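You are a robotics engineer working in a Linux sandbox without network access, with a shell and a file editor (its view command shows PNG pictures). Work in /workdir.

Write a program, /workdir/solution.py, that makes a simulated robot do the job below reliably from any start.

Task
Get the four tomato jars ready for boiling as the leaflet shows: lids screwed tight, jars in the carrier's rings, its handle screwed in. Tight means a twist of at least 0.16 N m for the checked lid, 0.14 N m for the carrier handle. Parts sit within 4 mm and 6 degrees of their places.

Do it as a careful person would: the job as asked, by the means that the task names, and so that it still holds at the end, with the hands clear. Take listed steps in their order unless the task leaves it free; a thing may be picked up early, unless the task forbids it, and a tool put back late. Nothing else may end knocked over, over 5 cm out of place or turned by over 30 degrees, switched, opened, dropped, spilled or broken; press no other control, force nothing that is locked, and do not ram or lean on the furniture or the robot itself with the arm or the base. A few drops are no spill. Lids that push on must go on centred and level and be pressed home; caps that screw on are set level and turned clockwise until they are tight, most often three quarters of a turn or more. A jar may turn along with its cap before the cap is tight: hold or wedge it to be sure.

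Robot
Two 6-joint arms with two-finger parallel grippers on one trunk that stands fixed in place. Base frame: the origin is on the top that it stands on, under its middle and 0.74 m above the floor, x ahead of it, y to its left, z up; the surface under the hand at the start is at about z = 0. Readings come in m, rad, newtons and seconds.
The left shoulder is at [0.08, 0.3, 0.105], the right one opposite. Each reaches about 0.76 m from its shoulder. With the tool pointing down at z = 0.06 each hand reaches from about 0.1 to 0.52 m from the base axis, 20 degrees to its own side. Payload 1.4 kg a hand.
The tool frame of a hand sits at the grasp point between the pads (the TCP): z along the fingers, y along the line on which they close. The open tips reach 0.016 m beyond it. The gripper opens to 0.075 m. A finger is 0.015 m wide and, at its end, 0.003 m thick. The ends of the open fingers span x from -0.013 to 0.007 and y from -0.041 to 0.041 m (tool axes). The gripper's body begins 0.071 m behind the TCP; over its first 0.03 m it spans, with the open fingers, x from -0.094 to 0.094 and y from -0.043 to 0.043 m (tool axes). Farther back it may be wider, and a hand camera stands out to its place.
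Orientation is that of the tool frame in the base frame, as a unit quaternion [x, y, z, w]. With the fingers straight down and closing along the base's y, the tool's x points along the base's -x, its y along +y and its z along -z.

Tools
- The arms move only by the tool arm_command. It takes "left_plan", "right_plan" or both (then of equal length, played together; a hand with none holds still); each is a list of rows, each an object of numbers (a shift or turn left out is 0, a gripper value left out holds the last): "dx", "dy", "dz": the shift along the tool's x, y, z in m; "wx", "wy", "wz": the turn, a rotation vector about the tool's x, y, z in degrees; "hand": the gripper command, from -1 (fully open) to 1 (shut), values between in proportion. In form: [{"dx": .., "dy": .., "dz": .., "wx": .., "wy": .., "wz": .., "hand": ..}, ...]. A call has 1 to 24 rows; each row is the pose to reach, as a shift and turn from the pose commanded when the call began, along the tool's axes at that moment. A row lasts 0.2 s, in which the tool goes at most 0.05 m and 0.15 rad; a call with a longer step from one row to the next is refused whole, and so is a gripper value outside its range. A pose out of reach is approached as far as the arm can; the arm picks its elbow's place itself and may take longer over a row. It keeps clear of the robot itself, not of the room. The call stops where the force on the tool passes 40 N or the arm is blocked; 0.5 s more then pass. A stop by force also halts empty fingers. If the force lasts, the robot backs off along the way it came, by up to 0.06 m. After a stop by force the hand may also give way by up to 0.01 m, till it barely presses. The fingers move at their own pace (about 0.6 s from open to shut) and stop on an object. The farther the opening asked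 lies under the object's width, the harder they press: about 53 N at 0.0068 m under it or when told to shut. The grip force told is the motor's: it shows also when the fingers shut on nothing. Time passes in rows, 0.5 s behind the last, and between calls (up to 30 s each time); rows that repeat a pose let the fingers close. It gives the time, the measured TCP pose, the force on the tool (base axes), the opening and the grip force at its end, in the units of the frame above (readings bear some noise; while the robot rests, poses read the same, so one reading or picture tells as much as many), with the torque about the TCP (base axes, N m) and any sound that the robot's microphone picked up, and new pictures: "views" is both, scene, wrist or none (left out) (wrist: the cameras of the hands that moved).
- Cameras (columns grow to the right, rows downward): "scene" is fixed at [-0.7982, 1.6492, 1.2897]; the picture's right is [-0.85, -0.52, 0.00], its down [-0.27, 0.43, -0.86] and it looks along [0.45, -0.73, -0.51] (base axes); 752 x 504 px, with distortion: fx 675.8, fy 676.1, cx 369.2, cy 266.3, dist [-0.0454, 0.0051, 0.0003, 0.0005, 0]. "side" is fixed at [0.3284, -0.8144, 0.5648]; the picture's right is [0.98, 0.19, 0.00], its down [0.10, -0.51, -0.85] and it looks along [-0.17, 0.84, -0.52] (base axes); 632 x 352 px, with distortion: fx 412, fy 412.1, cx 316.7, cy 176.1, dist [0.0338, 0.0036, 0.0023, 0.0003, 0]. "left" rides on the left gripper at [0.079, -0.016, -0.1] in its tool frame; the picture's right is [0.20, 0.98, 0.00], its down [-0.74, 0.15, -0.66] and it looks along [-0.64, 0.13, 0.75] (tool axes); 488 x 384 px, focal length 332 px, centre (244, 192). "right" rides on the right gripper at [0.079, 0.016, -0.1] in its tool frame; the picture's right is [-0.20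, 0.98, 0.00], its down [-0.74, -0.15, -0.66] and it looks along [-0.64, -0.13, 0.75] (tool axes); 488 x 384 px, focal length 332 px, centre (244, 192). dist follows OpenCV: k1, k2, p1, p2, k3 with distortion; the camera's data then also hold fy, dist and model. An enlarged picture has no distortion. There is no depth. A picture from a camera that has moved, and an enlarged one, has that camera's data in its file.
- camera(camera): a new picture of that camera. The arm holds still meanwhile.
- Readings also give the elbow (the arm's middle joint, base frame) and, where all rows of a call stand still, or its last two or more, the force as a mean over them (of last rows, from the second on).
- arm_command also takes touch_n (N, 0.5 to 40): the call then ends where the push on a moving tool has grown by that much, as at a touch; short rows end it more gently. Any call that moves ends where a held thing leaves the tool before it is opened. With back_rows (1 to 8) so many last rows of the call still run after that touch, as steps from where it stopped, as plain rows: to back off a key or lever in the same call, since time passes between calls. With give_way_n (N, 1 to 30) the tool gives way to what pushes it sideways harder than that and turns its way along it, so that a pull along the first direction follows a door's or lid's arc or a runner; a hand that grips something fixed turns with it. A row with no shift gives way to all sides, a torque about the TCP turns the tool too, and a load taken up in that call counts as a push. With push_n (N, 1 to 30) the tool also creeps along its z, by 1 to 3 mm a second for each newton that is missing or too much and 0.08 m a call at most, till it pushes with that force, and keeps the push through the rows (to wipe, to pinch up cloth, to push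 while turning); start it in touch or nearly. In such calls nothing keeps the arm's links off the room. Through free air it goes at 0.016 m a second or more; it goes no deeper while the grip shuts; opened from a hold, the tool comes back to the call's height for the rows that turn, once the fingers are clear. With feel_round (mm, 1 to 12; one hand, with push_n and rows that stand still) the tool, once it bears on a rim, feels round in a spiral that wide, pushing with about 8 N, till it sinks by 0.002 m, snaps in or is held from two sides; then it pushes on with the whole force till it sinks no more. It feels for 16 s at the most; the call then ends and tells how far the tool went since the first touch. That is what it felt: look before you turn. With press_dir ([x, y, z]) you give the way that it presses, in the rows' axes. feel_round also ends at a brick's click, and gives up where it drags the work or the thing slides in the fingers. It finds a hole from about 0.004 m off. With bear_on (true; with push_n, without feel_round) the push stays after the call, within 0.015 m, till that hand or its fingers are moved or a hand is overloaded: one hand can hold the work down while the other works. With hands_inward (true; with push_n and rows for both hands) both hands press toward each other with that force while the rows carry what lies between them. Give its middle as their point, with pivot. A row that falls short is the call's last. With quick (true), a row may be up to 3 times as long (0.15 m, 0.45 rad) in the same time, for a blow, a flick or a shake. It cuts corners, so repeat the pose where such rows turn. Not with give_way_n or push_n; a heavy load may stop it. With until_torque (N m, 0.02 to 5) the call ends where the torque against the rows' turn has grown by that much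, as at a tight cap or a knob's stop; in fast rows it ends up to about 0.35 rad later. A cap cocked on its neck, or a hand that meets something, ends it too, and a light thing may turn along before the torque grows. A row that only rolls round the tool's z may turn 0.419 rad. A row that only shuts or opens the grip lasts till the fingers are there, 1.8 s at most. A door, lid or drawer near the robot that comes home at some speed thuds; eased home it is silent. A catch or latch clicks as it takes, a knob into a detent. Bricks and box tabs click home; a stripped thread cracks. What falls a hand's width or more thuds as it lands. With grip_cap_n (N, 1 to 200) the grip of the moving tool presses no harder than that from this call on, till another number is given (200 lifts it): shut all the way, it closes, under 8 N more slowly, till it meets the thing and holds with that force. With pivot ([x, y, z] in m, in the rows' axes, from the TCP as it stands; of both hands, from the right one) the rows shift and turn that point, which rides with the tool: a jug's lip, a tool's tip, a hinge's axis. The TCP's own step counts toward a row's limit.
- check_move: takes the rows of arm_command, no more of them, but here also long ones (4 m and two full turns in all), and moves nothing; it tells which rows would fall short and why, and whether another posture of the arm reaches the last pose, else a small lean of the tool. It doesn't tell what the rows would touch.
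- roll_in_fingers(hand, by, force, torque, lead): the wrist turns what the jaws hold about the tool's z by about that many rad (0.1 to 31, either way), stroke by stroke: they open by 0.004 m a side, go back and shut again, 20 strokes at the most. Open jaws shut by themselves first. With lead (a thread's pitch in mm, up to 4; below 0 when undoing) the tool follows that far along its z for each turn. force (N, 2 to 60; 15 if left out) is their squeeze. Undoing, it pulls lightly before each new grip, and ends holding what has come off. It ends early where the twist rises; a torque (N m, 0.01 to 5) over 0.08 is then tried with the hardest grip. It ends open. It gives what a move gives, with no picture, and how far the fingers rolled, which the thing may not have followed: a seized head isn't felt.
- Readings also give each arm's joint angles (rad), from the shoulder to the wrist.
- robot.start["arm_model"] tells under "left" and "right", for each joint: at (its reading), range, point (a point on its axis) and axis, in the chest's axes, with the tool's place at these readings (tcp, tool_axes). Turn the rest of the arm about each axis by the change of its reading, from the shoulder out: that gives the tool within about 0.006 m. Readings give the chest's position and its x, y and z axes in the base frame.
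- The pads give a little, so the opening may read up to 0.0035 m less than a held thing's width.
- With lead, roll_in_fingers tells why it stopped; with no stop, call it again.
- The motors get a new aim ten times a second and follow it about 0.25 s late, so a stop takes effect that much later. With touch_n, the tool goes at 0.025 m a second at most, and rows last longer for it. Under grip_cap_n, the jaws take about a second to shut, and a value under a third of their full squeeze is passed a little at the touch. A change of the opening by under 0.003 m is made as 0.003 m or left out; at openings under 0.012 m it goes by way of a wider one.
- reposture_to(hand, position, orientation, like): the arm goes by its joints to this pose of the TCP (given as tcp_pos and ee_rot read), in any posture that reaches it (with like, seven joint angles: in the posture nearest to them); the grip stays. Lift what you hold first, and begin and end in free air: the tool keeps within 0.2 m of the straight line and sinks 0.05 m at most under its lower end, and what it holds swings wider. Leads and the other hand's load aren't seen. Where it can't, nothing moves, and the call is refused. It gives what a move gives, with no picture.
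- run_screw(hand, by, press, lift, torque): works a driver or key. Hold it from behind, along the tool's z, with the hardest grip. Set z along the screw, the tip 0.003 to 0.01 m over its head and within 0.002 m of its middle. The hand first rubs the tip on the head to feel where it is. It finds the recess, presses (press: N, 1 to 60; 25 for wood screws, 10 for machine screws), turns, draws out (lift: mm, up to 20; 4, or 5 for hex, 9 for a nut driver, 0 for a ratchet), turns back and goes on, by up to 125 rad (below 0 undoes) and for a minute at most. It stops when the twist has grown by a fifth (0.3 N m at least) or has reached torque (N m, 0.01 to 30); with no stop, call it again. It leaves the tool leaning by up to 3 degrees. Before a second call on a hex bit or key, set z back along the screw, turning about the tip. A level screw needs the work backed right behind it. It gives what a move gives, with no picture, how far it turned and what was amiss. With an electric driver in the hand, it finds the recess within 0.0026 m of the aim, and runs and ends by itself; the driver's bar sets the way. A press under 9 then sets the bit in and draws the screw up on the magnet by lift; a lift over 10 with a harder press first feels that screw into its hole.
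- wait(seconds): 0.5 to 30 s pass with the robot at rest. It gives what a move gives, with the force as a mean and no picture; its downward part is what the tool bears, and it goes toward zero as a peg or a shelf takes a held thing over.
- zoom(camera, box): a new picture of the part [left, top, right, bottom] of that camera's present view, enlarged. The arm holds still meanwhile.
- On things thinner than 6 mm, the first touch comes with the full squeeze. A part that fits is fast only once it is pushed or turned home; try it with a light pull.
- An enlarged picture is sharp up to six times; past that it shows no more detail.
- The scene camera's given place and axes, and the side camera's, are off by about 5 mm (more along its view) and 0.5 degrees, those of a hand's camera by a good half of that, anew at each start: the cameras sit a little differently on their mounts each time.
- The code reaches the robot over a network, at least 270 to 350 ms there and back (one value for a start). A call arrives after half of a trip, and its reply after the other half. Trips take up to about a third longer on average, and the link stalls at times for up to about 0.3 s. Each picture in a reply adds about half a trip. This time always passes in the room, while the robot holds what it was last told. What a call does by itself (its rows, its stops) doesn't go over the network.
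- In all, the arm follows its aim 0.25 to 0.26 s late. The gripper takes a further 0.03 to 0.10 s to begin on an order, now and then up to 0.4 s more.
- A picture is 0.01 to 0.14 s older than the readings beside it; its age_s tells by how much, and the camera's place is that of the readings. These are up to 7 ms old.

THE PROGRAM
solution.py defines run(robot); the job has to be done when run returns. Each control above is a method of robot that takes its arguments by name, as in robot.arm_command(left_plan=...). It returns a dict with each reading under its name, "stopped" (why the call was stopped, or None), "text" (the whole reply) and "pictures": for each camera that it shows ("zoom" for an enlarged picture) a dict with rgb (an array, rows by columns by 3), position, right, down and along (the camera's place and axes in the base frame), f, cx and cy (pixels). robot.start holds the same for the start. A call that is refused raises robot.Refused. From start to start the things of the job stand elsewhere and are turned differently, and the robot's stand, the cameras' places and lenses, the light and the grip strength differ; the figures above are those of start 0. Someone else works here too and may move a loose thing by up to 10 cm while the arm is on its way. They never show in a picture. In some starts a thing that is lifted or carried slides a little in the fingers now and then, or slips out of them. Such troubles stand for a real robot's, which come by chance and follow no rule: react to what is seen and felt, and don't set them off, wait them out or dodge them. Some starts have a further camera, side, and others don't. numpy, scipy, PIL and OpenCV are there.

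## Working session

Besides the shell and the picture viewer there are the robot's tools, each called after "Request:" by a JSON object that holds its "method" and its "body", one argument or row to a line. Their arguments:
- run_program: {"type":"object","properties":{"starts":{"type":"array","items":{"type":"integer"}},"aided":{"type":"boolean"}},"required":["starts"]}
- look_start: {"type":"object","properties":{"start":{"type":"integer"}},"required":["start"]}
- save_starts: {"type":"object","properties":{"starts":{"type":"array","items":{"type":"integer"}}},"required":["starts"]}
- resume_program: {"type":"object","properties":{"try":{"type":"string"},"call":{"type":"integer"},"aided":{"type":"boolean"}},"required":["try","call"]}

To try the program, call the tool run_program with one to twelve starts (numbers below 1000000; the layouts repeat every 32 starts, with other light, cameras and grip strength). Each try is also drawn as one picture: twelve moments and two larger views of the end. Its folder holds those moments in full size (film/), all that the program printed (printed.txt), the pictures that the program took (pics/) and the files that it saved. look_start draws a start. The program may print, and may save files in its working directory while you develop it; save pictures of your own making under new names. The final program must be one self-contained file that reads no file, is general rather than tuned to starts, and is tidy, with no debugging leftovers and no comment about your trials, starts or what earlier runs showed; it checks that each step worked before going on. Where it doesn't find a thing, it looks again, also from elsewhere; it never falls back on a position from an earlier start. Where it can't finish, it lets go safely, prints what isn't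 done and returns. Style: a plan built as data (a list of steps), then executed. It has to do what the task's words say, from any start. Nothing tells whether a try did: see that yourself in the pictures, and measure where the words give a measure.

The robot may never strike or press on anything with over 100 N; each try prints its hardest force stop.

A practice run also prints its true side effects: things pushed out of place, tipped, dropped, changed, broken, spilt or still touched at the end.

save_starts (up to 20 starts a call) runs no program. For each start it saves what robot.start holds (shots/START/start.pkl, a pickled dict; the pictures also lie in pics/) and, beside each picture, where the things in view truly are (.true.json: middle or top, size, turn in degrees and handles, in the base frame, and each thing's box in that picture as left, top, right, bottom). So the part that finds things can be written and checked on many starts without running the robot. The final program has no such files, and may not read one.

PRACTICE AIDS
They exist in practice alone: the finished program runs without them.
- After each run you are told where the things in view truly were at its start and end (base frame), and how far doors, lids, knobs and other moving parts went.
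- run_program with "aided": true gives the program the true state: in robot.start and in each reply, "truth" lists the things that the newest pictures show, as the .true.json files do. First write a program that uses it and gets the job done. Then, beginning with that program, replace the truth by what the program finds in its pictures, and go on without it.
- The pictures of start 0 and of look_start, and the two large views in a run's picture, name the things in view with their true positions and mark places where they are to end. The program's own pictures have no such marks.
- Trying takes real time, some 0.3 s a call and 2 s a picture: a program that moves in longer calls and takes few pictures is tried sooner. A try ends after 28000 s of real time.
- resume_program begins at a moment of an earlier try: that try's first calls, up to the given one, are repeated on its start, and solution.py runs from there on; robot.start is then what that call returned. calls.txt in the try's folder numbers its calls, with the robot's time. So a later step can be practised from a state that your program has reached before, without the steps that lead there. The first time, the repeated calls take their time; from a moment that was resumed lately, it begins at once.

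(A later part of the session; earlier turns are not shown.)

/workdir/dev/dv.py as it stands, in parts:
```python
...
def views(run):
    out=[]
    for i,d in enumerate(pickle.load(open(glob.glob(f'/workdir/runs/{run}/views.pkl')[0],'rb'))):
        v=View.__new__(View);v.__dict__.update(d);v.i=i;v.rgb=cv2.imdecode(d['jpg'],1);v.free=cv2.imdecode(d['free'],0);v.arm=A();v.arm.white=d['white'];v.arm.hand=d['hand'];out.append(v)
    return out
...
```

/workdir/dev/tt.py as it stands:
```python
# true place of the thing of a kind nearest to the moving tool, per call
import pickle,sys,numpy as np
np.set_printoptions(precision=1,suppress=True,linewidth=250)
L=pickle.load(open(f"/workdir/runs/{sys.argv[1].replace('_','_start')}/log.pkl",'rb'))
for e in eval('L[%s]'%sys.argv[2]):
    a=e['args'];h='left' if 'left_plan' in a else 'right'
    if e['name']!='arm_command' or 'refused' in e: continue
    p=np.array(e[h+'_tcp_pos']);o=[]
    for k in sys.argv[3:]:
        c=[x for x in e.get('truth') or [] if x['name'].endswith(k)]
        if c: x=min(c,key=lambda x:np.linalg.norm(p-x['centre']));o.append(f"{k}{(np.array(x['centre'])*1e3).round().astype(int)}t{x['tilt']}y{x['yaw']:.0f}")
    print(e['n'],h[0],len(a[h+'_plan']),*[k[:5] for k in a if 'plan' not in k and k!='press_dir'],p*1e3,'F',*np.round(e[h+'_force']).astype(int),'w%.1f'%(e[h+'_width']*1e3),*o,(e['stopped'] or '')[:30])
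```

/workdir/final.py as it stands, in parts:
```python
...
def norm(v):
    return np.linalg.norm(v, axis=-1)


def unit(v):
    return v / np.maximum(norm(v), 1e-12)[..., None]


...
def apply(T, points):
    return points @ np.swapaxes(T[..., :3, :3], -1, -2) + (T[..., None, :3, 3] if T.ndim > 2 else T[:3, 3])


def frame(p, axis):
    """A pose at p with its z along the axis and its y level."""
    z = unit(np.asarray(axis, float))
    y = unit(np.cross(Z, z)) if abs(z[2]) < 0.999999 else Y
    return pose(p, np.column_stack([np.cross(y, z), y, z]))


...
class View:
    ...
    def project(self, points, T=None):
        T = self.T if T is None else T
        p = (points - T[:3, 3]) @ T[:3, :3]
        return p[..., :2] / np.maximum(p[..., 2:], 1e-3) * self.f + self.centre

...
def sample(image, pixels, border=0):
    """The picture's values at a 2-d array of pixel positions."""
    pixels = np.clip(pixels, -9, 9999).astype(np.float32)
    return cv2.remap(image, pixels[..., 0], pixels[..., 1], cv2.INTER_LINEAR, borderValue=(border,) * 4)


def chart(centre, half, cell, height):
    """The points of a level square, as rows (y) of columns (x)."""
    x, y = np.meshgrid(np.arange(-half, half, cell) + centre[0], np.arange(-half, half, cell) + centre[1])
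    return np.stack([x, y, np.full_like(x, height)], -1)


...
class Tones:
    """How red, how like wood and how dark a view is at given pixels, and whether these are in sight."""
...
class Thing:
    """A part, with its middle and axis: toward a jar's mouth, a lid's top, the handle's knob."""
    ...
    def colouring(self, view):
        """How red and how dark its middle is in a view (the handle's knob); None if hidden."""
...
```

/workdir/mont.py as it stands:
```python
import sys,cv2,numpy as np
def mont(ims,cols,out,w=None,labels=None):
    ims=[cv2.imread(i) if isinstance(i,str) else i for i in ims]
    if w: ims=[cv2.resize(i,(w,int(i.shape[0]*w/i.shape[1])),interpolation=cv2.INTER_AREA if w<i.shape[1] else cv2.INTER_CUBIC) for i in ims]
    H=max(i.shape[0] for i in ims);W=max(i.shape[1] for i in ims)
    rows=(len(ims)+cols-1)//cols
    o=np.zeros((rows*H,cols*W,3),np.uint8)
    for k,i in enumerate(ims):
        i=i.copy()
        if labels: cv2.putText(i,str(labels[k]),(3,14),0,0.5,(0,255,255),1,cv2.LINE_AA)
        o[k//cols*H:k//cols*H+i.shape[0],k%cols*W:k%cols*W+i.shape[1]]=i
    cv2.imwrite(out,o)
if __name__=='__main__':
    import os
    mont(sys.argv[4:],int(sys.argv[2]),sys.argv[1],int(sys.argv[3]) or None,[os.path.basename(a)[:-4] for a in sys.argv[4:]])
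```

```bash
cd /workdir; grep -h "^X" runs/033*/notes.txt
```

```text
X est z seated 91.48653927989359
X | A |  0, 0 z104 t1 j0 r104.0 F2 | -1,-1 z92 t3 j3 r90.5 F12 |  [-0.0016, -0.0044, 0.0005] | 18s
X | B |  1, 0 z104 t1 j1 r103.7 F-4 |  1, 0 z99 t1 j1 r98.9 F-1 |  0, 0 z91 t0 j0 r90.2 F0 | 8s
X | A |  0, 1 z104 t1 j1 r104.2 F-2 | -1, 1 z91 t2 j2 r90.5 F5 |  [-0.0032, 0.0043, 0.0003] | 19s
X | B | -1, 1 z105 t1 j1 r105.2 F-5 |  0, 1 z100 t1 j1 r99.5 F-2 |  0, 0 z91 t1 j1 r90.4 F-0 | 8s
X | A |  0, 0 z104 t1 j1 r104.3 F-2 | -1, 1 z92 t2 j2 r90.7 F3 |  [-0.0032, 0.0043, 0.0005] | 19s
X | B |  0, 1 z105 t1 j1 r104.7 F-1 |  0, 1 z100 t1 j1 r99.8 F-1 |  1, 1 z91 t1 j1 r90.3 F-2 | 8s
X | A |  1, 0 z104 t1 j1 r104.5 F-3 |  0,-2 z92 t4 j4 r90.8 F8 |  [-0.0006, -0.0043, 0.0007] | 19s
X | B |  2,-1 z105 t4 j4 r105.0 F-4 |  2,-1 z101 t4 j4 r101.1 F-1 |  0, 0 z91 t0 j0 r90.0 F-2 | 8s
X | A |  0,-1 z104 t1 j1 r103.7 F-1 |  0,-2 z92 t3 j3 r90.7 F6 |  [0.002, -0.0034, 0.0007] | 19s
X | B |  0, 0 z104 t1 j1 r104.7 F-2 |  1, 0 z99 t1 j1 r99.0 F-4 |  0, 0 z91 t1 j1 r90.4 F-1 | 8s
X | A |  1, 0 z104 t0 j0 r104.3 F-1 |  0, 0 z91 t1 j1 r90.1 F7 |  [0.0026, -0.0038, 0.0004] | 19s
X | B | -1, 1 z104 t2 j2 r104.1 F-5 | -1, 1 z100 t2 j2 r100.2 F-1 | -1, 0 z91 t0 j0 r90.0 F-3 | 8s
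X | A |  0, 0 z104 t0 j0 r104.4 F-1 | -2,-1 z92 t3 j3 r90.7 F7 |  [-0.0045, -0.001, 0.001] | 19s
X | B |  0, 0 z105 t1 j1 r104.8 F-4 |  0, 0 z100 t1 j1 r100.0 F-0 |  0, 0 z91 t0 j0 r90.3 F-4 | 8s
X | A |  0, 0 z105 t0 j0 r104.4 F-1 | -1, 1 z91 t2 j2 r90.3 F3 |  [-0.0029, 0.0043, 0.0004] | 19s
X | B |  0, 0 z105 t1 j1 r104.5 F-5 | -1, 0 z100 t1 j1 r99.2 F-1 | -1, 0 z91 t1 j1 r90.4 F-2 | 8s
X | A |  0, 0 z104 t1 j1 r104.2 F-1 |  0, 1 z91 t2 j1 r89.9 F2 |  [-0.0025, 0.0047, 0.0005] | 19s
X | B |  0,-1 z105 t0 j0 r104.5 F-6 |  1,-1 z100 t1 j1 r99.2 F-2 |  0, 0 z91 t0 j0 r89.9 F-2 | 8s
X | A |  0, 1 z105 t1 j1 r104.4 F-2 | -1, 2 z92 t3 j3 r90.8 F4 |  [-0.0032, 0.0034, 0.0007] | 19s
X | B | -1, 1 z104 t2 j2 r104.2 F-1 | -2, 2 z100 t2 j2 r99.4 F-1 | -1, 1 z92 t3 j3 r91.0 F-2 | 8s
X | A | -1, 1 z104 t2 j2 r103.9 F-5 |  1, 0 z91 t1 j1 r90.2 F6 |  [0.0028, -0.0006, -0.0004] | 19s
X | B | -1, 1 z106 t2 j2 r105.0 F-5 | -1, 1 z101 t2 j2 r100.2 F0 |  0, 1 z91 t1 j1 r90.2 F-0 | 8s
X | A |  0, 1 z105 t1 j1 r104.8 F-5 | -1, 2 z92 t3 j3 r90.6 F4 |  [-0.0028, 0.0034, 0.0008] | 19s
X | B | -1, 0 z105 t1 j1 r104.5 F-6 | -1, 0 z101 t1 j1 r100.3 F-0 | -1, 1 z91 t1 j1 r90.7 F-2 | 8s
X | A |  0, 1 z105 t1 j1 r105.0 F-6 |  1, 0 z91 t2 j2 r90.2 F4 |  [0.0033, -0.0004, 0.0001] | 19s
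X | B | -2, 1 z104 t2 j2 r104.2 F-4 | -2, 1 z100 t2 j2 r99.8 F-1 | -1, 1 z91 t2 j2 r90.7 F-1 | 8s
X | A | -1, 1 z104 t2 j2 r103.8 F-1 |  1, 1 z92 t3 j3 r90.4 F4 |  [0.0035, 0.0007, 0.0002] | 18s
X | B | -1, 0 z106 t1 j1 r105.4 F-5 | -1, 1 z101 t1 j1 r100.1 F0 |  0, 0 z91 t0 j0 r90.1 F-1 | 8s
X | A |  0, 1 z104 t1 j1 r104.0 F-3 | -1,-1 z91 t2 j2 r90.1 F9 |  [-0.0018, -0.0036, 0.0005] | 19s
X | B |  0, 1 z105 t1 j1 r104.5 F-4 |  0, 1 z100 t1 j1 r100.0 F-1 |  0, 0 z91 t1 j0 r90.0 F-3 | 8s
```

```bash
cd /workdir && grep -v "stroke\|closed" runs/026_start2/notes.txt | cut -c1-170 | awk 'NR>14 && NR<110'
```

```text
 235.3 c107 v46 found jar[147 291  29] t99 h7 err[-1.9 -0.4  2. ] tt90 ty-89 0.27
 235.3 c107 v46 STEP stand jar 1 in its ring
 245.1 c110 v47 ring [-0.1 -0.2 -0. ] 27.8
 289.6 c115 v49 inspect jar[336 125  42] t68 h-72 err[-0.2 -0.3  1.9] tt67 ty3 2 2 0.62
 289.6 c115 v49 plan jar[336 125  42] t68 h-72 err[-0.2 -0.3  1.9] tt67 ty3 2.94 right 4 [145 -77  41] [   0    0 1000]
 312.3 c118 v50 last look jar[336 125  42] t69 h-72 err[ 0.4 -0.   2.4] tt67 ty3 True
 320.6 c123 v50 at grip r[340.6 110.8  45.1] F[4.2 3.2 0.2] M0.03 w72.0 g0 off[ 0.4  0.3 -0.2] 0.1deg
 330.2 c127 v51 in hand jar[146 -78 149] t1 h127 err[ 0.6 -0.8 -0.1] tt1 ty-158 True [-1.3  0.  -0.3  0.  -0.2  0. ]
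 335.3 c130 v51 hover r[144.  -75.5  72.8] F[ 1.7  1.1 -3. ] M0.01 w54.7 g48 off[ 0.2 -0.2  0.3] 0.2deg
 338.7 c132 v51 down r[142.  -74.9  55.3] F[ 4.7 -5.4 18.9] M0.18 w54.7 g47 off[-1.8  0.5 -1.2] 1.5deg True
 348.8 c138 v53 inspect jar[142 -74  42] t1 h-57 err[-1.9  0.8  0.6] tt0 ty-155 2 1 0.37
 351.4 c140 v54 inspect jar[142 -74  42] t1 h-50 err[-2.   0.6  1. ] tt0 ty-155 3 2 0.49
 351.4 c140 v54 plan jar[142 -74  42] t1 h-50 err[-2.   0.6  1. ] tt0 ty-155 0.22 right 0 None
 356.2 c142 v55 last look jar[142 -74  42] t1 h-58 err[-1.7  0.8  1. ] tt0 ty-155 True
 360.0 c143 v55 at grip r[139.9 -72.6  56.5] F[2.6 0.1 2.3] M0.03 w71.7 g0 off[-0.1 -0.   0.5] 0.3deg
 366.7 c147 v56 in hand jar[375 -14 100] t1 h106 err[-0.8  1.   1.1] tt1 ty173 True [-0.3  0.   0.2  0.  -0.7  0. ]
 369.4 c150 v57 under [-0.6 -1.  -0.6] 7.8
 375.7 c155 v57 hover r[373.6 -11.4  94.8] F[ 1.1  0.8 -1.2] M-0.02 w54.9 g49 off[-0.5 -0.2  1.8] 0.3deg
 379.9 c157 v57 down r[372.  -10.9  63.5] F[ 4.3  2.5 13.6] M0.06 w54.9 g50 off[-2.1  0.2 -0.5] 0.5deg True
 388.9 c163 v59 inspect jar[374 -15  51] t0 h-173 err[-1.3  0.2  1.1] tt0 ty173 2 2 0.74
 388.9 c163 v59 confirm jar[374 -15  51] t0 h-173 err[-1.3  0.2  1.1] tt0 ty173 True True [-1.4 -1.1  1.1]
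 388.9 c163 v59 STEP stand jar 2 in its ring
 397.4 c166 v60 ring [ 0.2 -0.1 -0. ] 20.7
 406.4 c170 v62 inspect jar[431 202  53] t0 h-167 err[-0.4  0.1  1.6] tt0 ty-114 2 1 0.37
 409.5 c172 v63 inspect jar[431 202  53] t1 h-158 err[-0.1  0.2  1.6] tt0 ty-114 3 2 0.53
 409.5 c172 v63 plan jar[431 202  53] t1 h-158 err[-0.1  0.2  1.6] tt0 ty-114 0.23 left 1 None
 414.7 c174 v64 last look jar[431 203  52] t1 h-160 err[0.  0.7 1. ] tt0 ty-114 True
 420.8 c177 v64 at grip l[428.1 202.6  65. ] F[-6.  -0.1 -1.2] M0.02 w72.0 g0 off[ 0.3 -0.  -0.5] 0.2deg
 427.7 c181 v65 in hand jar[295 -12 132] t0 h-173 err[-0.   0.9  0.5] tt1 ty-121 False [0. 0. 0. 0. 0. 0.]
 427.7 c182 v66 under [-0.5  0.9 -0. ] 9.9
 431.8 c184 v66 hover l[293.1 -13.4  92.5] F[ 2.4 -4.1 -1.1] M0.01 w55.2 g50 off[ 0.6 -0.  -0.1] 0.0deg
 435.9 c186 v66 down l[291.8 -13.2  63.2] F[ 2.2 -2.8 14.2] M0.03 w55.2 g50 off[-0.7  0.2 -0.4] 0.3deg True
 446.5 c192 v68 inspect jar[294 -13  52] t0 h122 err[-0.7  1.1  2.5] tt0 ty-121 2 2 0.67
 446.5 c192 v68 confirm jar[294 -13  52] t0 h122 err[-0.7  1.1  2.5] tt0 ty-121 True True [-0.3  0.8  2.5]
 446.5 c192 v68 STEP stand jar 3 in its ring
 448.8 c194 v69 ring [ 1.  -0.6 -0. ] 13.9
 458.8 c198 v71 inspect jar[355 341  51] t0 h-172 err[-0.2  0.9 -0.1] tt0 ty-7 2 2 0.76
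 458.8 c198 v71 plan jar[355 341  51] t0 h-172 err[-0.2  0.9 -0.1] tt0 ty-7 0.23 left 0 None
 462.5 c200 v72 last look jar[355 340  52] t1 h166 err[-0.   0.3  0.8] tt0 ty-7 True
 466.4 c201 v72 at grip l[355.  343.6  66.5] F[0.  0.3 1.7] M0.02 w72.0 g0 off[-0.3  0.3  0.7] 0.2deg
 475.6 c205 v73 in hand jar[375  67 110] t1 h-119 err[-1.6 -1.5  1.3] tt1 ty158 True [-1.   0.   0.6  0.  -0.5  0. ]
 475.6 c206 v74 under [-1.8  0.9 -0. ] 9.8
 480.5 c209 v74 hover l[375.   66.7  93.3] F[-2.8  1.4 -3.6] M-0.01 w55.4 g50 off[0.  0.1 0.3] 0.3deg
 484.5 c211 v74 down l[373.6  66.4  63.6] F[ 3.   0.5 16.1] M-0.05 w55.4 g50 off[-1.4 -0.2 -0.4] 0.4deg True
 495.6 c217 v76 inspect jar[376  70  51] t0 h108 err[-0.1  0.5  1.1] tt0 ty158 2 2 0.75
 495.6 c217 v76 confirm jar[376  70  51] t0 h108 err[-0.1  0.5  1.1] tt0 ty158 True True [0.3 1.3 1.1]
 495.6 c217 v76 STEP stand jar 4 in its ring
 499.4 c219 v77 ring [-0.1  0.8 -0. ] 7.0
 527.0 c223 v79 inspect jar[149 292  32] t84 h0 err[0.1 0.7 5.2] tt90 ty-89 2 0 0.0
 528.8 c225 v80 inspect jar[149 292  32] t84 h-0 err[0.2 0.6 5.3] tt90 ty-89 3 0 0.0
 528.8 c225 v80 TROUBLE stand jar 4 in its ring the jar is no longer where it was
 617.2 c275 v102 carrier [-1.6  0.8 -0. ]
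 617.2 c275 v102 found lid[ 254 -192   14] t5 h133 err[-0.5  0.1 -1.6] tt0 ty8 0.88
 617.2 c275 v102 found lid[ 392 -330   12] t17 h-92 err[ 0.2 -0.1 -2. ] tt18 ty87 0.88
 617.2 c275 v102 found lid[ 384 -230   15] t1 h-178 err[-0.8  0.6 -1. ] tt0 ty45 0.86
 617.2 c275 v102 found lid[ 147 -193    9] t1 h83 err[-0.1  1.2  2.6] tt0 ty142 0.68
 632.8 c279 v104 inspect handle[ 405 -130   19] t93 h87 err[ 0.1  0.1 -0.3] tt93 ty88 2 2 0.5
 632.8 c279 v104 found handle[ 405 -130   19] t93 h87 err[ 0.1  0.1 -0.3] tt93 ty88 0.41
 639.3 c283 v106 inspect jar[149 289  31] t88 h-1 err[-0.1 -1.9  4.3] tt90 ty-89 2 2 0.55
 648.1 c286 v107 mouth jar[148 290  30] t90 h-179 err[-1.3 -0.8  2.9] tt90 ty-89 0.0 0.51
 648.1 c286 v107 found jar[148 290  30] t90 h-179 err[-1.3 -0.8  2.9] tt90 ty-89 0.34
 648.1 c286 v107 STEP stand jar 4 in its ring
 660.5 c290 v108 ring [-0.6 -0.5 -0. ] 6.9
 686.1 c294 v110 inspect jar[148 292  31] t94 h179 err[-1.1  0.7  4.4] tt90 ty-89 2 0 0.0
 687.8 c296 v111 inspect jar[148 292  31] t93 h180 err[-1.1  0.6  4.3] tt90 ty-89 3 0 0.0
 687.8 c296 v111 TROUBLE stand jar 4 in its ring the jar is no longer where it was
 776.1 c346 v133 carrier [-0.   1.9 -0. ]
 776.1 c346 v133 found lid[ 255 -192   15] t4 h139 err[-0.4 -0.1 -1.2] tt0 ty8 0.9
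 776.1 c346 v133 found lid[ 384 -231   15] t1 h151 err[-0.7  0.2 -0.9] tt0 ty45 0.89
 776.1 c346 v133 found lid[ 392 -330   12] t17 h-91 err[-0.1 -0.4 -1.7] tt18 ty87 0.85
 776.1 c346 v133 found lid[ 147 -193    9] t2 h118 err[-0.2  1.3  3.1] tt0 ty142 0.68
 792.3 c350 v135 inspect handle[ 405 -130   20] t93 h87 err[-0.5  0.4  0.9] tt93 ty88 2 2 0.54
 792.3 c350 v135 found handle[ 405 -130   20] t93 h87 err[-0.5  0.4  0.9] tt93 ty88 0.4
 798.6 c354 v137 inspect jar[149 292  26] t84 h-2 err[ 0.1  1.1 -1.3] tt90 ty-89 2 2 0.59
 808.1 c357 v138 mouth jar[148 292  26] t97 h178 err[-0.8  1.2 -1.2] tt90 ty-89 0.0 0.57
 808.1 c357 v138 found jar[148 292  26] t97 h178 err[-0.8  1.2 -1.2] tt90 ty-89 0.33
 808.1 c357 v138 STEP stand jar 4 in its ring
 820.7 c361 v139 ring [-0.8  0.4 -0. ] 7.0
 847.4 c365 v141 inspect jar[148 292  32] t93 h180 err[-0.8  0.6  4.6] tt90 ty-89 2 0 0.0
 849.2 c367 v142 inspect jar[148 292  32] t92 h-180 err[-0.9  0.5  4.8] tt90 ty-89 3 0 0.0
 849.2 c367 v142 TROUBLE stand jar 4 in its ring the jar is no longer where it was
 937.9 c417 v164 carrier [-0.5  1.  -0. ]
 937.9 c417 v164 found lid[ 254 -192   14] t4 h132 err[-0.5  0.2 -2.1] tt0 ty8 0.9
 937.9 c417 v164 found lid[ 392 -330   12] t17 h-92 err[ 0.3 -0.1 -2. ] tt18 ty87 0.88
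 937.9 c417 v164 found lid[ 384 -230   15] t1 h155 err[-0.5  0.5 -1.3] tt0 ty45 0.87
 937.9 c417 v164 found lid[ 147 -193    8] t1 h75 err[-0.3  1.1  2.2] tt0 ty142 0.7
 956.0 c421 v166 inspect handle[ 404 -130   21] t93 h87 err[-0.6 -0.3  1.8] tt93 ty88 2 2 0.54
 956.0 c421 v166 found handle[ 404 -130   21] t93 h87 err[-0.6 -0.3  1.8] tt93 ty88 0.43
 962.4 c425 v168 inspect jar[150 293  25] t79 h-7 err[ 1.   2.4 -1.7] tt90 ty-89 2 2 0.61
 971.9 c428 v169 mouth jar[149 295  22] t104 h172 err[ 0.1  3.9 -4.9] tt90 ty-89 0.01 0.66
 971.9 c428 v169 found jar[149 295  22] t104 h172 err[ 0.1  3.9 -4.9] tt90 ty-89 0.35
 971.9 c428 v169 STEP stand jar 4 in its ring
 984.4 c432 v170 ring [ 0.8 -0.7 -0. ] 7.0
1018.5 c437 v172 inspect jar[148 291  32] t91 h-179 err[-1.5  0.4  4.6] tt90 ty-89 2 1 0.27
1020.2 c439 v173 inspect jar[148 292  31] t91 h-179 err[-1.5  0.8  4.5] tt90 ty-89 3 2 0.4
```

```bash
cd /workdir/dev && cat dv.py; python3 dv.py 3 026_2:77 026_2:78 026_2:79 026_2:104 026_2:105 026_2:106; grep -v "found\|stroke" ../runs/026_start2/notes.txt | cut -c1-170 | awk '$1>1018' | head -24
```

```text
"""views of a dev run"""
import sys,pickle,glob,time;sys.path[:0]=['/workdir','/workdir/src','/workdir/dev']
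from j_main import *
from mont import mont
np.set_printoptions(precision=2,suppress=True,linewidth=190)
class A: pass
def views(run):
    out=[]
    for i,d in enumerate(pickle.load(open(glob.glob(f'/workdir/runs/{run}/views.pkl')[0],'rb'))):
        v=View.__new__(View);v.__dict__.update(d);v.i=i;v.rgb=cv2.imdecode(d['jpg'],1);v.free=cv2.imdecode(d['free'],0);v.arm=A();v.arm.white=d['white'];v.arm.hand=d['hand'];out.append(v)
    return out
def over(v,things=(),mask=True):
    im=np.ascontiguousarray(v.rgb[...,::-1]).copy()
    if mask: cv2.drawContours(im,cv2.findContours(v.free,cv2.RETR_LIST,cv2.CHAIN_APPROX_NONE)[0],-1,(255,200,0),1)
    for t in things:
        for p,_ in outline(t.model,apply(inv(t.T),v.T[:3,3])):
            for u in v.project(apply(t.T,p)): cv2.circle(im,(int(round(u[0])),int(round(u[1]))),1,(0,255,0),-1)
    return im
if __name__=='__main__':
    ims=[];lab=[]
    for a in sys.argv[2:]:
        r,ns=a.split(':');V=views(r.replace('_','_start'))
        for n in eval('np.r_[%s]'%ns.replace('-',':')): ims.append(over(V[n]));lab.append(f'{r} {n}')
    c=int(sys.argv[1]);mont(ims,c,'/workdir/v/a.png',min(488,1500//c),lab)
1018.5 c437 v172 inspect jar[148 291  32] t91 h-179 err[-1.5  0.4  4.6] tt90 ty-89 2 1 0.27
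1020.2 c439 v173 inspect jar[148 292  31] t91 h-179 err[-1.5  0.8  4.5] tt90 ty-89 3 2 0.4
1020.2 c439 v173 plan jar[148 292  31] t91 h-179 err[-1.5  0.8  4.5] tt90 ty-89 6.63 left 156 [245 323  38] [-174  985    0]
1046.7 c441 v174 last look jar[148 292  31] t91 h-179 err[-1.5  0.8  4.5] tt90 ty-89 False
1072.0 c445 v176 inspect jar[148 291  32] t93 h180 err[-1.3  0.5  4.5] tt90 ty-89 2 0 0.0
1073.8 c447 v177 inspect jar[148 292  31] t94 h180 err[-1.2  0.5  4.4] tt90 ty-89 3 0 0.0
1073.8 c447 v177 TROUBLE stand jar 4 in its ring the jar is no longer where it was
1162.4 c497 v199 carrier [-1.5  1.6 -0. ]
1178.1 c501 v201 inspect handle[ 404 -130   21] t93 h87 err[-0.7  0.4  2.4] tt93 ty88 2 2 0.52
1184.3 c505 v203 inspect jar[150 293  25] t80 h-7 err[ 0.9  2.3 -1.8] tt90 ty-89 2 2 0.62
1193.4 c508 v204 mouth jar[148 295  22] t104 h172 err[-0.6  3.5 -4.5] tt90 ty-89 0.02 0.66
1193.4 c508 v204 STEP stand jar 4 in its ring
1206.0 c512 v205 ring [-0.4  0.5 -0. ] 7.0
1233.8 c516 v207 inspect jar[148 292  31] t91 h-178 err[-1.4  0.6  4.3] tt90 ty-89 2 1 0.27
1235.6 c518 v208 inspect jar[147 292  31] t91 h-178 err[-1.6  0.9  4.3] tt90 ty-89 3 2 0.4
1235.6 c518 v208 plan jar[147 292  31] t91 h-178 err[-1.6  0.9  4.3] tt90 ty-89 6.63 left 156 [245 323  38] [-174  985    0]
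1266.2 c520 v209 last look jar[147 292  31] t91 h-178 err[-1.6  0.9  4.3] tt90 ty-89 False
1292.4 c524 v211 inspect jar[148 292  31] t93 h180 err[-1.2  0.5  4.5] tt90 ty-89 2 0 0.0
1294.2 c526 v212 inspect jar[148 291  32] t93 h180 err[-1.2  0.5  4.6] tt90 ty-89 3 0 0.0
1294.2 c526 v212 TROUBLE stand jar 4 in its ring the jar is no longer where it was
1382.7 c576 v234 carrier [-0.9  1.3 -0. ]
1400.1 c580 v236 inspect handle[ 405 -129   20] t93 h87 err[-0.4  0.6  0.6] tt93 ty88 2 2 0.53
1406.8 c584 v238 inspect jar[150 288  32] t86 h-1 err[ 0.6 -2.6  5.2] tt90 ty-89 2 2 0.54
1415.1 c587 v239 mouth jar[149 290  30] t92 h180 err[-0.  -0.8  2.5] tt90 ty-89 0.01 0.54
```

View /workdir/v/a.png

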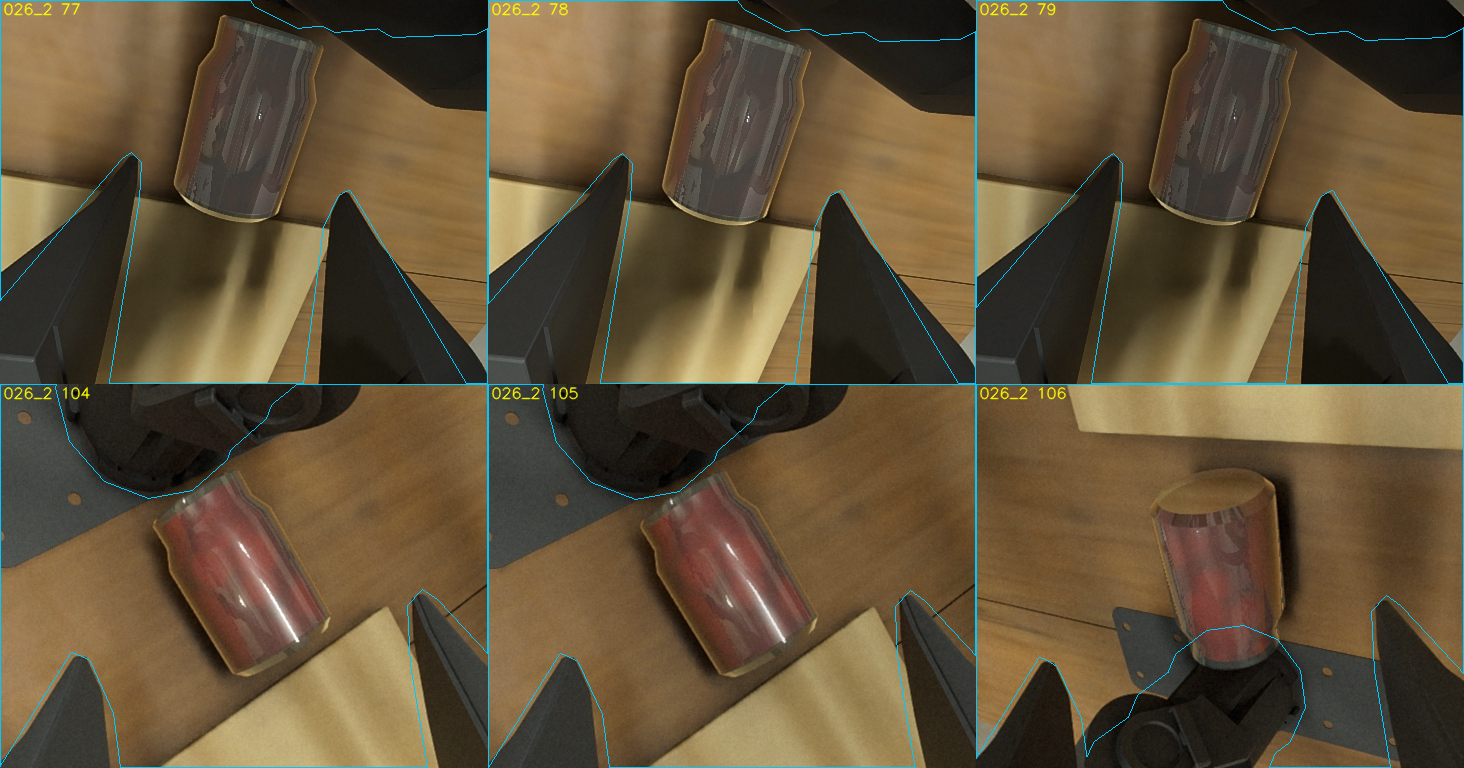

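```bash
cd /workdir && grep -v "stroke\|closed\|inspect\|found lid\|found handle" runs/026_start7/notes.txt | cut -c1-165 | awk '/jar 4/{f=1} f' | head -75; cat runs/026_start7/printed.txt | cut -c1-120
```

```text
 471.6 c223 v77 STEP stand jar 4 in its ring
 480.3 c226 v78 ring [0.5 0.  0. ] 6.9
 500.3 c231 v80 plan jar[120 -92  30] t88 h14 err[-0.1  0.5  2. ] tt90 ty-76 2.56 left 11 [ 295 -327   51] [   0    0 1000]
 509.3 c233 v81 last look jar[120 -92  31] t89 h14 err[0.2 0.3 2.8] tt90 ty-76 True
 516.8 c238 v81 at grip l[125.2 -89.6  31.3] F[ 1.1 -1.8 -1.4] M-0.03 w72.1 g0 off[-0.2  0.8 -1.1] 0.2deg
 524.8 c242 v82 in hand jar[ 291 -321  127] t3 h-64 err[-1.6  2.6 -1.2] tt176 ty130 False [0. 0. 0. 0. 0. 0.]
 532.0 c248 v82 hover l[ 296.  -327.2   75.5] F[-2.6  6.8 -5.4] M0.02 w54.7 g44 off[ 1.5 -1.   3.3] 0.4deg
 534.4 c249 v82 down l[ 296.2 -330.9   52.6] F[-2.9  5.1  2.5] M0.02 w54.7 g44 off[ 1.7 -4.7 -3.7] 1.9deg False
 534.4 c249 v82 TROUBLE stand jar 4 in its ring the jar did not come to rest where it should
 539.0 c252 v83 in hand jar[ 221 -349  128] t1 h-86 err[-0.9  3.  -2.8] tt178 ty101 False [0. 0. 0. 0. 0. 0.]
 547.3 c259 v83 hover l[ 219.2 -351.6   73.4] F[ 3.2 -9.9 -2.2] M0.02 w54.7 g44 off[-0.8 -0.6  1.2] 0.3deg
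 549.7 c260 v83 down l[ 219.6 -356.1   52.7] F[ 0.8 -0.9  3.5] M0.03 w54.7 g44 off[-0.4 -5.  -3.6] 2.0deg False
 549.7 c260 v83 TROUBLE put the jar down the jar did not come to rest where it should
 553.6 c263 v84 in hand jar[ 244 -326  153] t1 h-83 err[ 1.4  4.4 -1.5] tt178 ty107 False [0. 0. 0. 0. 0. 0.]
 559.4 c267 v84 hover l[ 244.7 -326.4   72. ] F[ 2.  -5.3 -3.9] M0.00 w54.7 g45 off[-0.2 -0.4 -0.3] 0.1deg
 561.6 c268 v84 down l[ 246.2 -331.3   52.8] F[-0.5  0.6  3.4] M0.02 w54.7 g44 off[ 1.3 -5.2 -3.5] 2.3deg False
 561.6 c268 v84 TROUBLE put the jar down the jar did not come to rest where it should
 565.9 c271 v85 in hand jar[ 269 -352  110] t1 h-110 err[ 0.4  3.5 -2.7] tt179 ty115 False [0. 0. 0. 0. 0. 0.]
 571.9 c276 v85 hover l[ 270.2 -350.3   71.3] F[  3.8 -10.4  -2.4] M-0.01 w54.7 g44 off[ 0.5  0.7 -1. ] 0.2deg
 574.1 c277 v85 down l[ 270.9 -355.    52.6] F[0.1 0.7 3.3] M-0.01 w54.7 g45 off[ 1.2 -4.  -3.6] 2.1deg False
 574.1 c277 v85 TROUBLE put the jar down the jar did not come to rest where it should
 665.3 c330 v107 carrier [1.8 0.3 0. ]
 899.2 c440 v157 STEP stand jar 4 in its ring
 903.5 c442 v158 ring [ 0.6 -0.4  0. ] 6.9
 903.5 c442 v158 TROUBLE stand jar 4 in its ring did not find a loose jar
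 985.4 c490 v180 carrier [1.4 0.6 0. ]
1134.7 c563 v213 TROUBLE find the parts again found no free way for the left arm
1134.7 c563 v213 STEP stand jar 4 in its ring
1171.9 c566 v214 ring [-0.4  0.9 -0.3] 6.9
1171.9 c566 v214 TROUBLE stand jar 4 in its ring did not find a loose jar
1254.1 c614 v236 carrier [-0.  -1.8  0.9]
1505.0 c733 v291 STEP stand jar 4 in its ring
1509.2 c735 v292 ring [ 0.1 -1.  -0. ] 6.9
1509.2 c735 v292 TROUBLE stand jar 4 in its ring did not find a loose jar
1594.1 c785 v314 carrier [ 0.1 -0.9  0.9]
1827.3 c897 v365 STEP stand jar 4 in its ring
1831.2 c899 v366 ring [ 0.5  0.  -0. ] 6.9
1831.2 c899 v366 TROUBLE stand jar 4 in its ring did not find a loose jar
1913.2 c947 v388 carrier [-0.1 -0.6  0.6]
2016.9 c999 v412 TROUBLE find the parts again found no place from which to see the lid
2016.9 c999 v412 STEP stand jar 4 in its ring
2025.0 c1001 v413 ring [-0.1 -0.1 -0. ] 6.9
2025.0 c1001 v413 TROUBLE stand jar 4 in its ring did not find a loose jar
2107.2 c1049 v435 carrier [-0.4 -0.8  0.9]
2325.9 c1155 v483 STEP stand jar 4 in its ring
2329.1 c1157 v484 ring [ 0.5  0.1 -0. ] 6.9
2329.1 c1157 v484 TROUBLE stand jar 4 in its ring did not find a loose jar
2411.4 c1205 v506 carrier [ 0.1 -1.3  0.9]
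2563.7 c1274 v536 TROUBLE find the parts again found no place from which to see the lid
2563.7 c1274 v536 MARK
Trying to stand jar 4 in its ring: the jar did not come to rest where it should.
Trying to put the jar down: the jar did not come to rest where it should.
Trying to put the jar down: the jar did not come to rest where it should.
Trying to put the jar down: the jar did not come to rest where it should.
Trying to stand jar 4 in its ring: did not find a loose jar.
Trying to find the parts again: found no free way for the left arm.
Trying to stand jar 4 in its ring: did not find a loose jar.
Trying to stand jar 4 in its ring: did not find a loose jar.
Trying to stand jar 4 in its ring: did not find a loose jar.
Trying to find the parts again: found no place from which to see the lid.
Trying to stand jar 4 in its ring: did not find a loose jar.
Trying to stand jar 4 in its ring: did not find a loose jar.
Trying to find the parts again: found no place from which to see the lid.
Not done from: stand jar 4 in its ring
t 2570 cpu 276
```

```bash
cd /workdir && grep "mouth" runs/0[12]*/notes.txt | cut -c6-150 | awk -F: '!s[$1 substr($2,30,12)]++' | grep -v 026_start2/ | head -50; cd dev; python3 tt.py 026_7 246:250 jar
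```

```text
014_start14/notes.txt: 195.1 c97 v43 mouth jar[251 135  30] t90 h-119 err[-0.7 -2.4  2.2] tt90 ty152 0.16 0.71
015_start14/notes.txt: 173.9 c91 v41 mouth jar[252 134  28] t89 h-116 err[ 0.2 -2.7 -0.4] tt90 ty152 0.2 0.67
015_start14/notes.txt: 757.8 c374 v151 mouth jar[226 -82  29] t91 h13 err[ 0.  -1.3  1.4] tt90 ty-77 0.17 0.71
023_start20/notes.txt: 180.8 c90 v41 mouth jar[338 342  30] t93 h90 err[-0.5  3.1  2.7] tt90 ty0 0.08 0.7
023_start20/notes.txt: 200.7 c100 v46 mouth jar[150  26  29] t95 h-135 err[ 0.9 -1.7  1.8] tt90 ty132 0.1 0.73
024_start29/notes.txt: 202.1 c96 v43 mouth jar[146 349  22] t90 h-180 err[ 2.3  3.6 -5.8] tt90 ty89 0.16 0.02
025_start29/notes.txt: 201.2 c96 v43 mouth jar[149 346  27] t86 h-2 err[ 4.6  1.4 -1.2] tt90 ty89 0.01 0.07
025_start29/notes.txt: 333.3 c135 v54 mouth jar[361 214  29] t91 h-92 err[-0.8  0.8  0.7] tt90 ty178 0.12 0.7
025_start29/notes.txt: 524.3 c225 v84 mouth jar[443 546  28] t92 h87 err[ 0.3 -0.2  1. ] tt90 ty-3 0.16 0.8
025_start29/notes.txt: 557.8 c242 v91 mouth jar[147 344  31] t87 h-2 err[ 3.1 -1.5  2.6] tt90 ty89 0.02 0.06
025_start29/notes.txt: 841.9 c364 v131 mouth jar[443 550  25] t92 h87 err[-0.2  4.1 -2.4] tt90 ty-3 0.14 0.71
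025_start29/notes.txt: 865.9 c376 v136 mouth jar[363 198  52] t152 h32 err[10.8  6.5 11.2] tt180 ty138 0.12 0.98
025_start7/notes.txt: 194.7 c96 v42 mouth jar[119 -92  29] t92 h-166 err[-0.8 -0.3  1.3] tt90 ty-76 0.41 0.67
026_start16/notes.txt: 192.7 c93 v41 mouth jar[340 541  29] t94 h94 err[2.5 0.5 0.6] tt90 ty4 0.09 0.72
026_start29/notes.txt: 340.4 c135 v55 mouth jar[361 215  30] t94 h-92 err[-1.1  1.7  2.2] tt90 ty178 0.11 0.73
026_start29/notes.txt: 633.1 c262 v94 mouth jar[363 213  29] t92 h-99 err[ 0.1 -2.1  1.1] tt90 ty171 0.43 0.75
026_start29/notes.txt: 843.2 c350 v112 mouth jar[140 -51  30] t92 h-42 err[-0.2 -0.8  2.2] tt90 ty-132 0.29 0.69
026_start29/notes.txt: 972.8 c410 v125 mouth jar[442 547  27] t90 h86 err[-0.6  1.  -0.1] tt90 ty-3 0.1 0.82
026_start6/notes.txt: 210.3 c98 v43 mouth jar[334 134  32] t91 h-69 err[-1.7 -0.8  3.1] tt88 ty-164 0.05 0.76
026_start6/notes.txt: 230.5 c106 v46 mouth jar[146 294  30] t88 h179 err[ 0.  -0.7  1.7] tt90 ty-94 0.09 0.58
026_start6/notes.txt: 467.9 c200 v79 mouth jar[145 134  30] t96 h-78 err[-1.3 -0.7  1.8] tt90 ty-170 0.07 0.73
026_start6/notes.txt: 581.3 c256 v105 mouth jar[146 296  25] t100 h172 err[ 0.1  1.5 -3.2] tt90 ty-94 0.08 0.73
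026_start6/notes.txt: 603.2 c264 v108 mouth jar[145 134  29] t88 h-79 err[-1.3 -1.3  1.2] tt90 ty-170 0.08 0.64
026_start7/notes.txt: 192.1 c93 v41 mouth jar[127 -94  32] t90 h13 err[ 6.9 -1.8  4. ] tt90 ty-76 0.21 0.67
246 l 1 [ 287.5 -332.9   92. ] F 1 -4 -2 w54.7 jar[ 297 -331   69]t179y130 
247 l 1 [ 286.4 -331.8   88.9] F -3 6 -5 w54.7 jar[ 296 -330   66]t179y130 
248 l 1 [ 288.4 -333.2   95.1] F -3 7 -5 w54.7 jar[ 297 -332   72]t179y130 
249 l 8 touch [ 288.3 -337.1   72.4] F -3 5 2 w54.7 jar[ 298 -335   51]t179y130 
```

```bash
cd /workdir/dev && ls ../runs/*/views.pkl | tr '\n' ' ' | sed 's/..\/runs\///g; s/\/views.pkl//g'; python3 dv.py 5 026_7:40 025_7:41 026_29:93 026_29:111 026_29:54 026_29:124 026_16:40 026_6:42 026_6:45 026_6:78 023_20:40 023_20:45 015_14:40 015_14:150 025_29:83 026_7:38 026_7:39 026_7:78 026_7:79 026_7:81
```

```text
007_start2 007_start29 007_start3 007_start7 008_start15 008_start22 009_start15 010_start15 011_start15 012_start15 013_start0 013_start16 013_start20 013_start24 013_start27 013_start29 013_start6 013_start8 014_start14 014_start15 014_start22 014_start8 015_start14 015_start15 015_start22 015_start8 016_start15 017_start15 018_start15 019_start15 020_start15 021_start15 022_start15 023_start15 023_start17 023_start20 023_start8 024_start11 024_start15 024_start17 024_start22 024_start26 024_start29 024_start3 024_start5 025_start22 025_start26 025_start29 025_start3 025_start5 025_start7 026_start16 026_start19 026_start2 026_start22 026_start29 026_start3 026_start5 026_start6 026_start7 026_start8 027_start1 027_start11 028_start1 029_start1 030_start1 032_start19 033_start19 
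```

View /workdir/v/a.png

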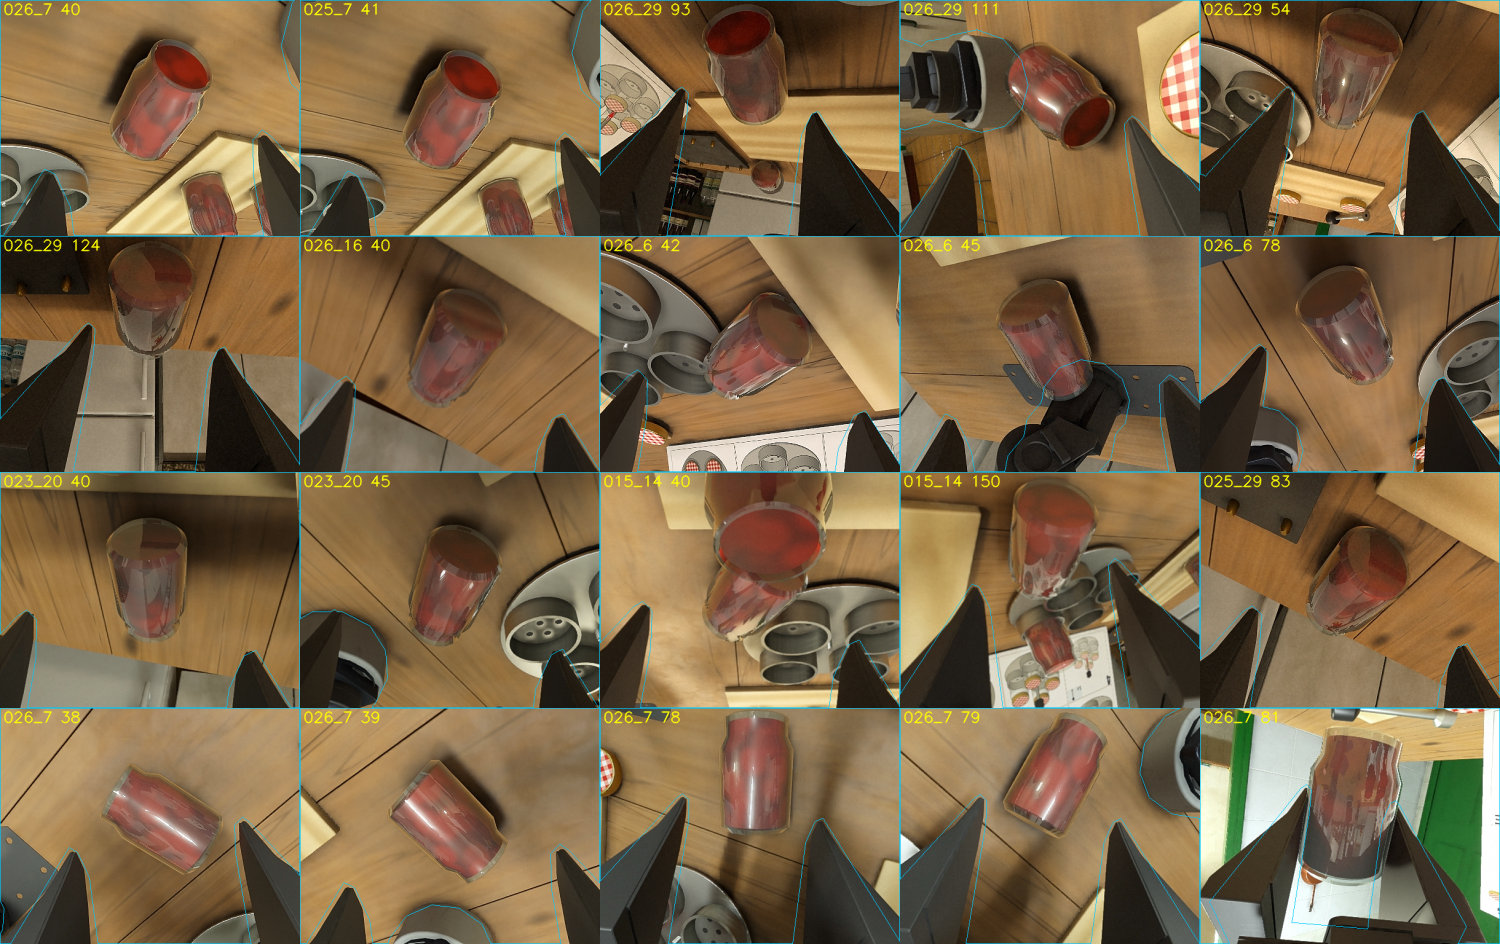

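```bash
cd /workdir/dev && cat > t50.py <<'E'
from dv import *
# all close views of lying jars: statistics of the facing end, by truth
import os
rows=[]
for d in sorted(glob.glob('/workdir/runs/0[12]*/views.pkl')):
    run=d.split('/')[-2]
    if int(run.split('start')[-1]) not in (0,2,4,6,7,14,16,20,27,29): continue
    try: V=views(run)
    except Exception as e: print(run,e);continue
    for v in V:
        if v.f<345 or v.load: continue
        for x in v.truth or []:
            if x['name']=='tomato jar' and 80<x['tilt']<100 and x['centre'][2]<.045:
                c=np.array(x['centre']);u=v.project(c)
                if norm(u-[244,192])>70 or norm(v.T[:3,3]-c)>.4: continue
                ax=rot(2,rad(x['yaw']+90))[:,0]
                way=unit(v.T[:3,3]-c);out=[]
                sg=np.sign(way@ax)
                for z in (.03*sg,-.015*sg):
                    P=apply(frame(c+z*ax,way),chart((0,0),.021,.001,0.).reshape(-1,3)).reshape(42,42,3) if 0 else None
                    g=chart((0,0),.02,.001,0.);P=g@frame(c,way)[:3,:3].T+c+z*ax
                    t=Tones(v,v.project(P));col=sample(v.rgb,v.project(P))/v.arm.white
                    sat=(col[...,0]-col[...,1:].max(-1))/(col[...,0]+8)
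                    out+=[cv2.blur(t.red*t.free,(9,9))[4:-4,4:-4].max(),cv2.blur(sat*t.free,(9,9))[4:-4,4:-4].max()]
                th=Thing(JAR,frame(c,ax));cl=th.colouring(v)
                rows.append((run,v.i,c,abs(way@ax),out,cl))
pickle.dump(rows,open('/tmp/mouth.pkl','wb'))
R=[r for r in rows if r[3]>.4]
for r in sorted(R,key=lambda r:r[4][1]): print(r[0],r[1],'%.2f'%r[3],np.array(r[4]))
C=np.array([r[5] for r in rows if r[5]]);print(len(C),np.percentile(C,[0,2,10,50,100],axis=0))
E
python3 t50.py
```

```text
013_start0 dictionary update sequence element #0 has length 1; 2 is required
013_start16 dictionary update sequence element #0 has length 1; 2 is required
013_start20 dictionary update sequence element #0 has length 1; 2 is required
013_start27 dictionary update sequence element #0 has length 1; 2 is required
013_start29 dictionary update sequence element #0 has length 1; 2 is required
013_start6 dictionary update sequence element #0 has length 1; 2 is required
023_start20 40 0.65 [0.13 0.35 0.19 0.44]
023_start20 43 0.52 [0.12 0.35 0.16 0.37]
026_start2 106 0.47 [0.13 0.36 0.21 0.46]
026_start2 272 0.48 [0.14 0.36 0.21 0.46]
026_start2 307 0.47 [0.13 0.36 0.21 0.46]
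026_start6 78 0.67 [0.11 0.36 0.13 0.32]
026_start2 168 0.48 [0.13 0.36 0.21 0.47]
026_start2 238 0.47 [0.13 0.36 0.21 0.47]
026_start2 137 0.48 [0.14 0.36 0.21 0.47]
026_start2 203 0.48 [0.13 0.36 0.21 0.47]
026_start6 107 0.66 [0.13 0.37 0.1  0.27]
025_start29 129 0.44 [0.16 0.4  0.16 0.4 ]
026_start6 45 0.60 [0.17 0.41 0.19 0.43]
026_start6 42 0.71 [0.18 0.41 0.19 0.44]
025_start29 82 0.43 [0.16 0.41 0.16 0.41]
026_start16 40 0.66 [0.16 0.41 0.17 0.41]
025_start29 128 0.47 [0.16 0.42 0.16 0.4 ]
025_start29 81 0.47 [0.17 0.42 0.16 0.4 ]
026_start6 104 0.53 [0.18 0.42 0.17 0.39]
026_start29 127 0.52 [0.18 0.43 0.09 0.27]
023_start20 45 0.65 [0.19 0.44 0.25 0.51]
015_start14 151 0.44 [0.19 0.44 0.15 0.38]
026_start29 54 0.69 [0.13 0.44 0.14 0.35]
025_start29 53 0.69 [0.13 0.44 0.13 0.34]
026_start29 122 0.52 [0.19 0.44 0.15 0.38]
015_start14 157 0.43 [0.17 0.45 0.16 0.41]
025_start29 139 0.72 [0.17 0.47 0.08 0.28]
026_start16 72 0.46 [0.22 0.47 0.18 0.43]
025_start29 130 0.68 [0.18 0.47 0.18 0.44]
026_start29 125 0.73 [0.17 0.48 0.09 0.28]
015_start14 149 0.52 [0.22 0.48 0.17 0.41]
025_start29 142 0.68 [0.18 0.48 0.08 0.27]
026_start29 94 0.42 [0.22 0.49 0.2  0.45]
015_start14 150 0.69 [0.2  0.49 0.22 0.5 ]
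025_start29 83 0.77 [0.21 0.51 0.22 0.49]
015_start14 40 0.72 [0.28 0.57 0.17 0.42]
014_start14 42 0.71 [0.28 0.57 0.17 0.42]
015_start14 156 0.49 [0.32 0.64 0.19 0.44]
026_start29 111 0.72 [0.33 0.67 0.23 0.48]
014_start14 41 0.50 [0.34 0.67 0.12 0.31]
014_start14 48 0.53 [0.37 0.69 0.19 0.44]
026_start29 112 0.94 [0.39 0.71 0.33 0.65]
026_start6 49 0.91 [0.42 0.71 0.41 0.7 ]
026_start7 40 0.67 [0.42 0.73 0.22 0.48]
025_start7 78 0.92 [0.43 0.73 0.35 0.67]
025_start7 41 0.69 [0.43 0.74 0.22 0.49]
026_start6 130 0.92 [0.47 0.75 0.38 0.69]
025_start29 162 0.92 [0.47 0.75 0.4  0.7 ]
015_start14 155 0.93 [0.46 0.75 0.42 0.73]
015_start14 158 0.93 [0.46 0.75 0.42 0.73]
025_start29 54 0.93 [0.47 0.76 0.38 0.69]
026_start29 55 0.95 [0.47 0.76 0.38 0.69]
014_start14 50 0.93 [0.5  0.78 0.44 0.74]
015_start14 51 0.93 [0.51 0.78 0.45 0.75]
178 [[ 0.04  0.   -0.02  0.91]
 [ 0.04  0.02  0.03  0.95]
 [ 0.04  0.03  0.04  1.  ]
 [ 0.12  0.07  0.24  1.  ]
 [ 0.26  0.16  1.03  1.  ]]
```

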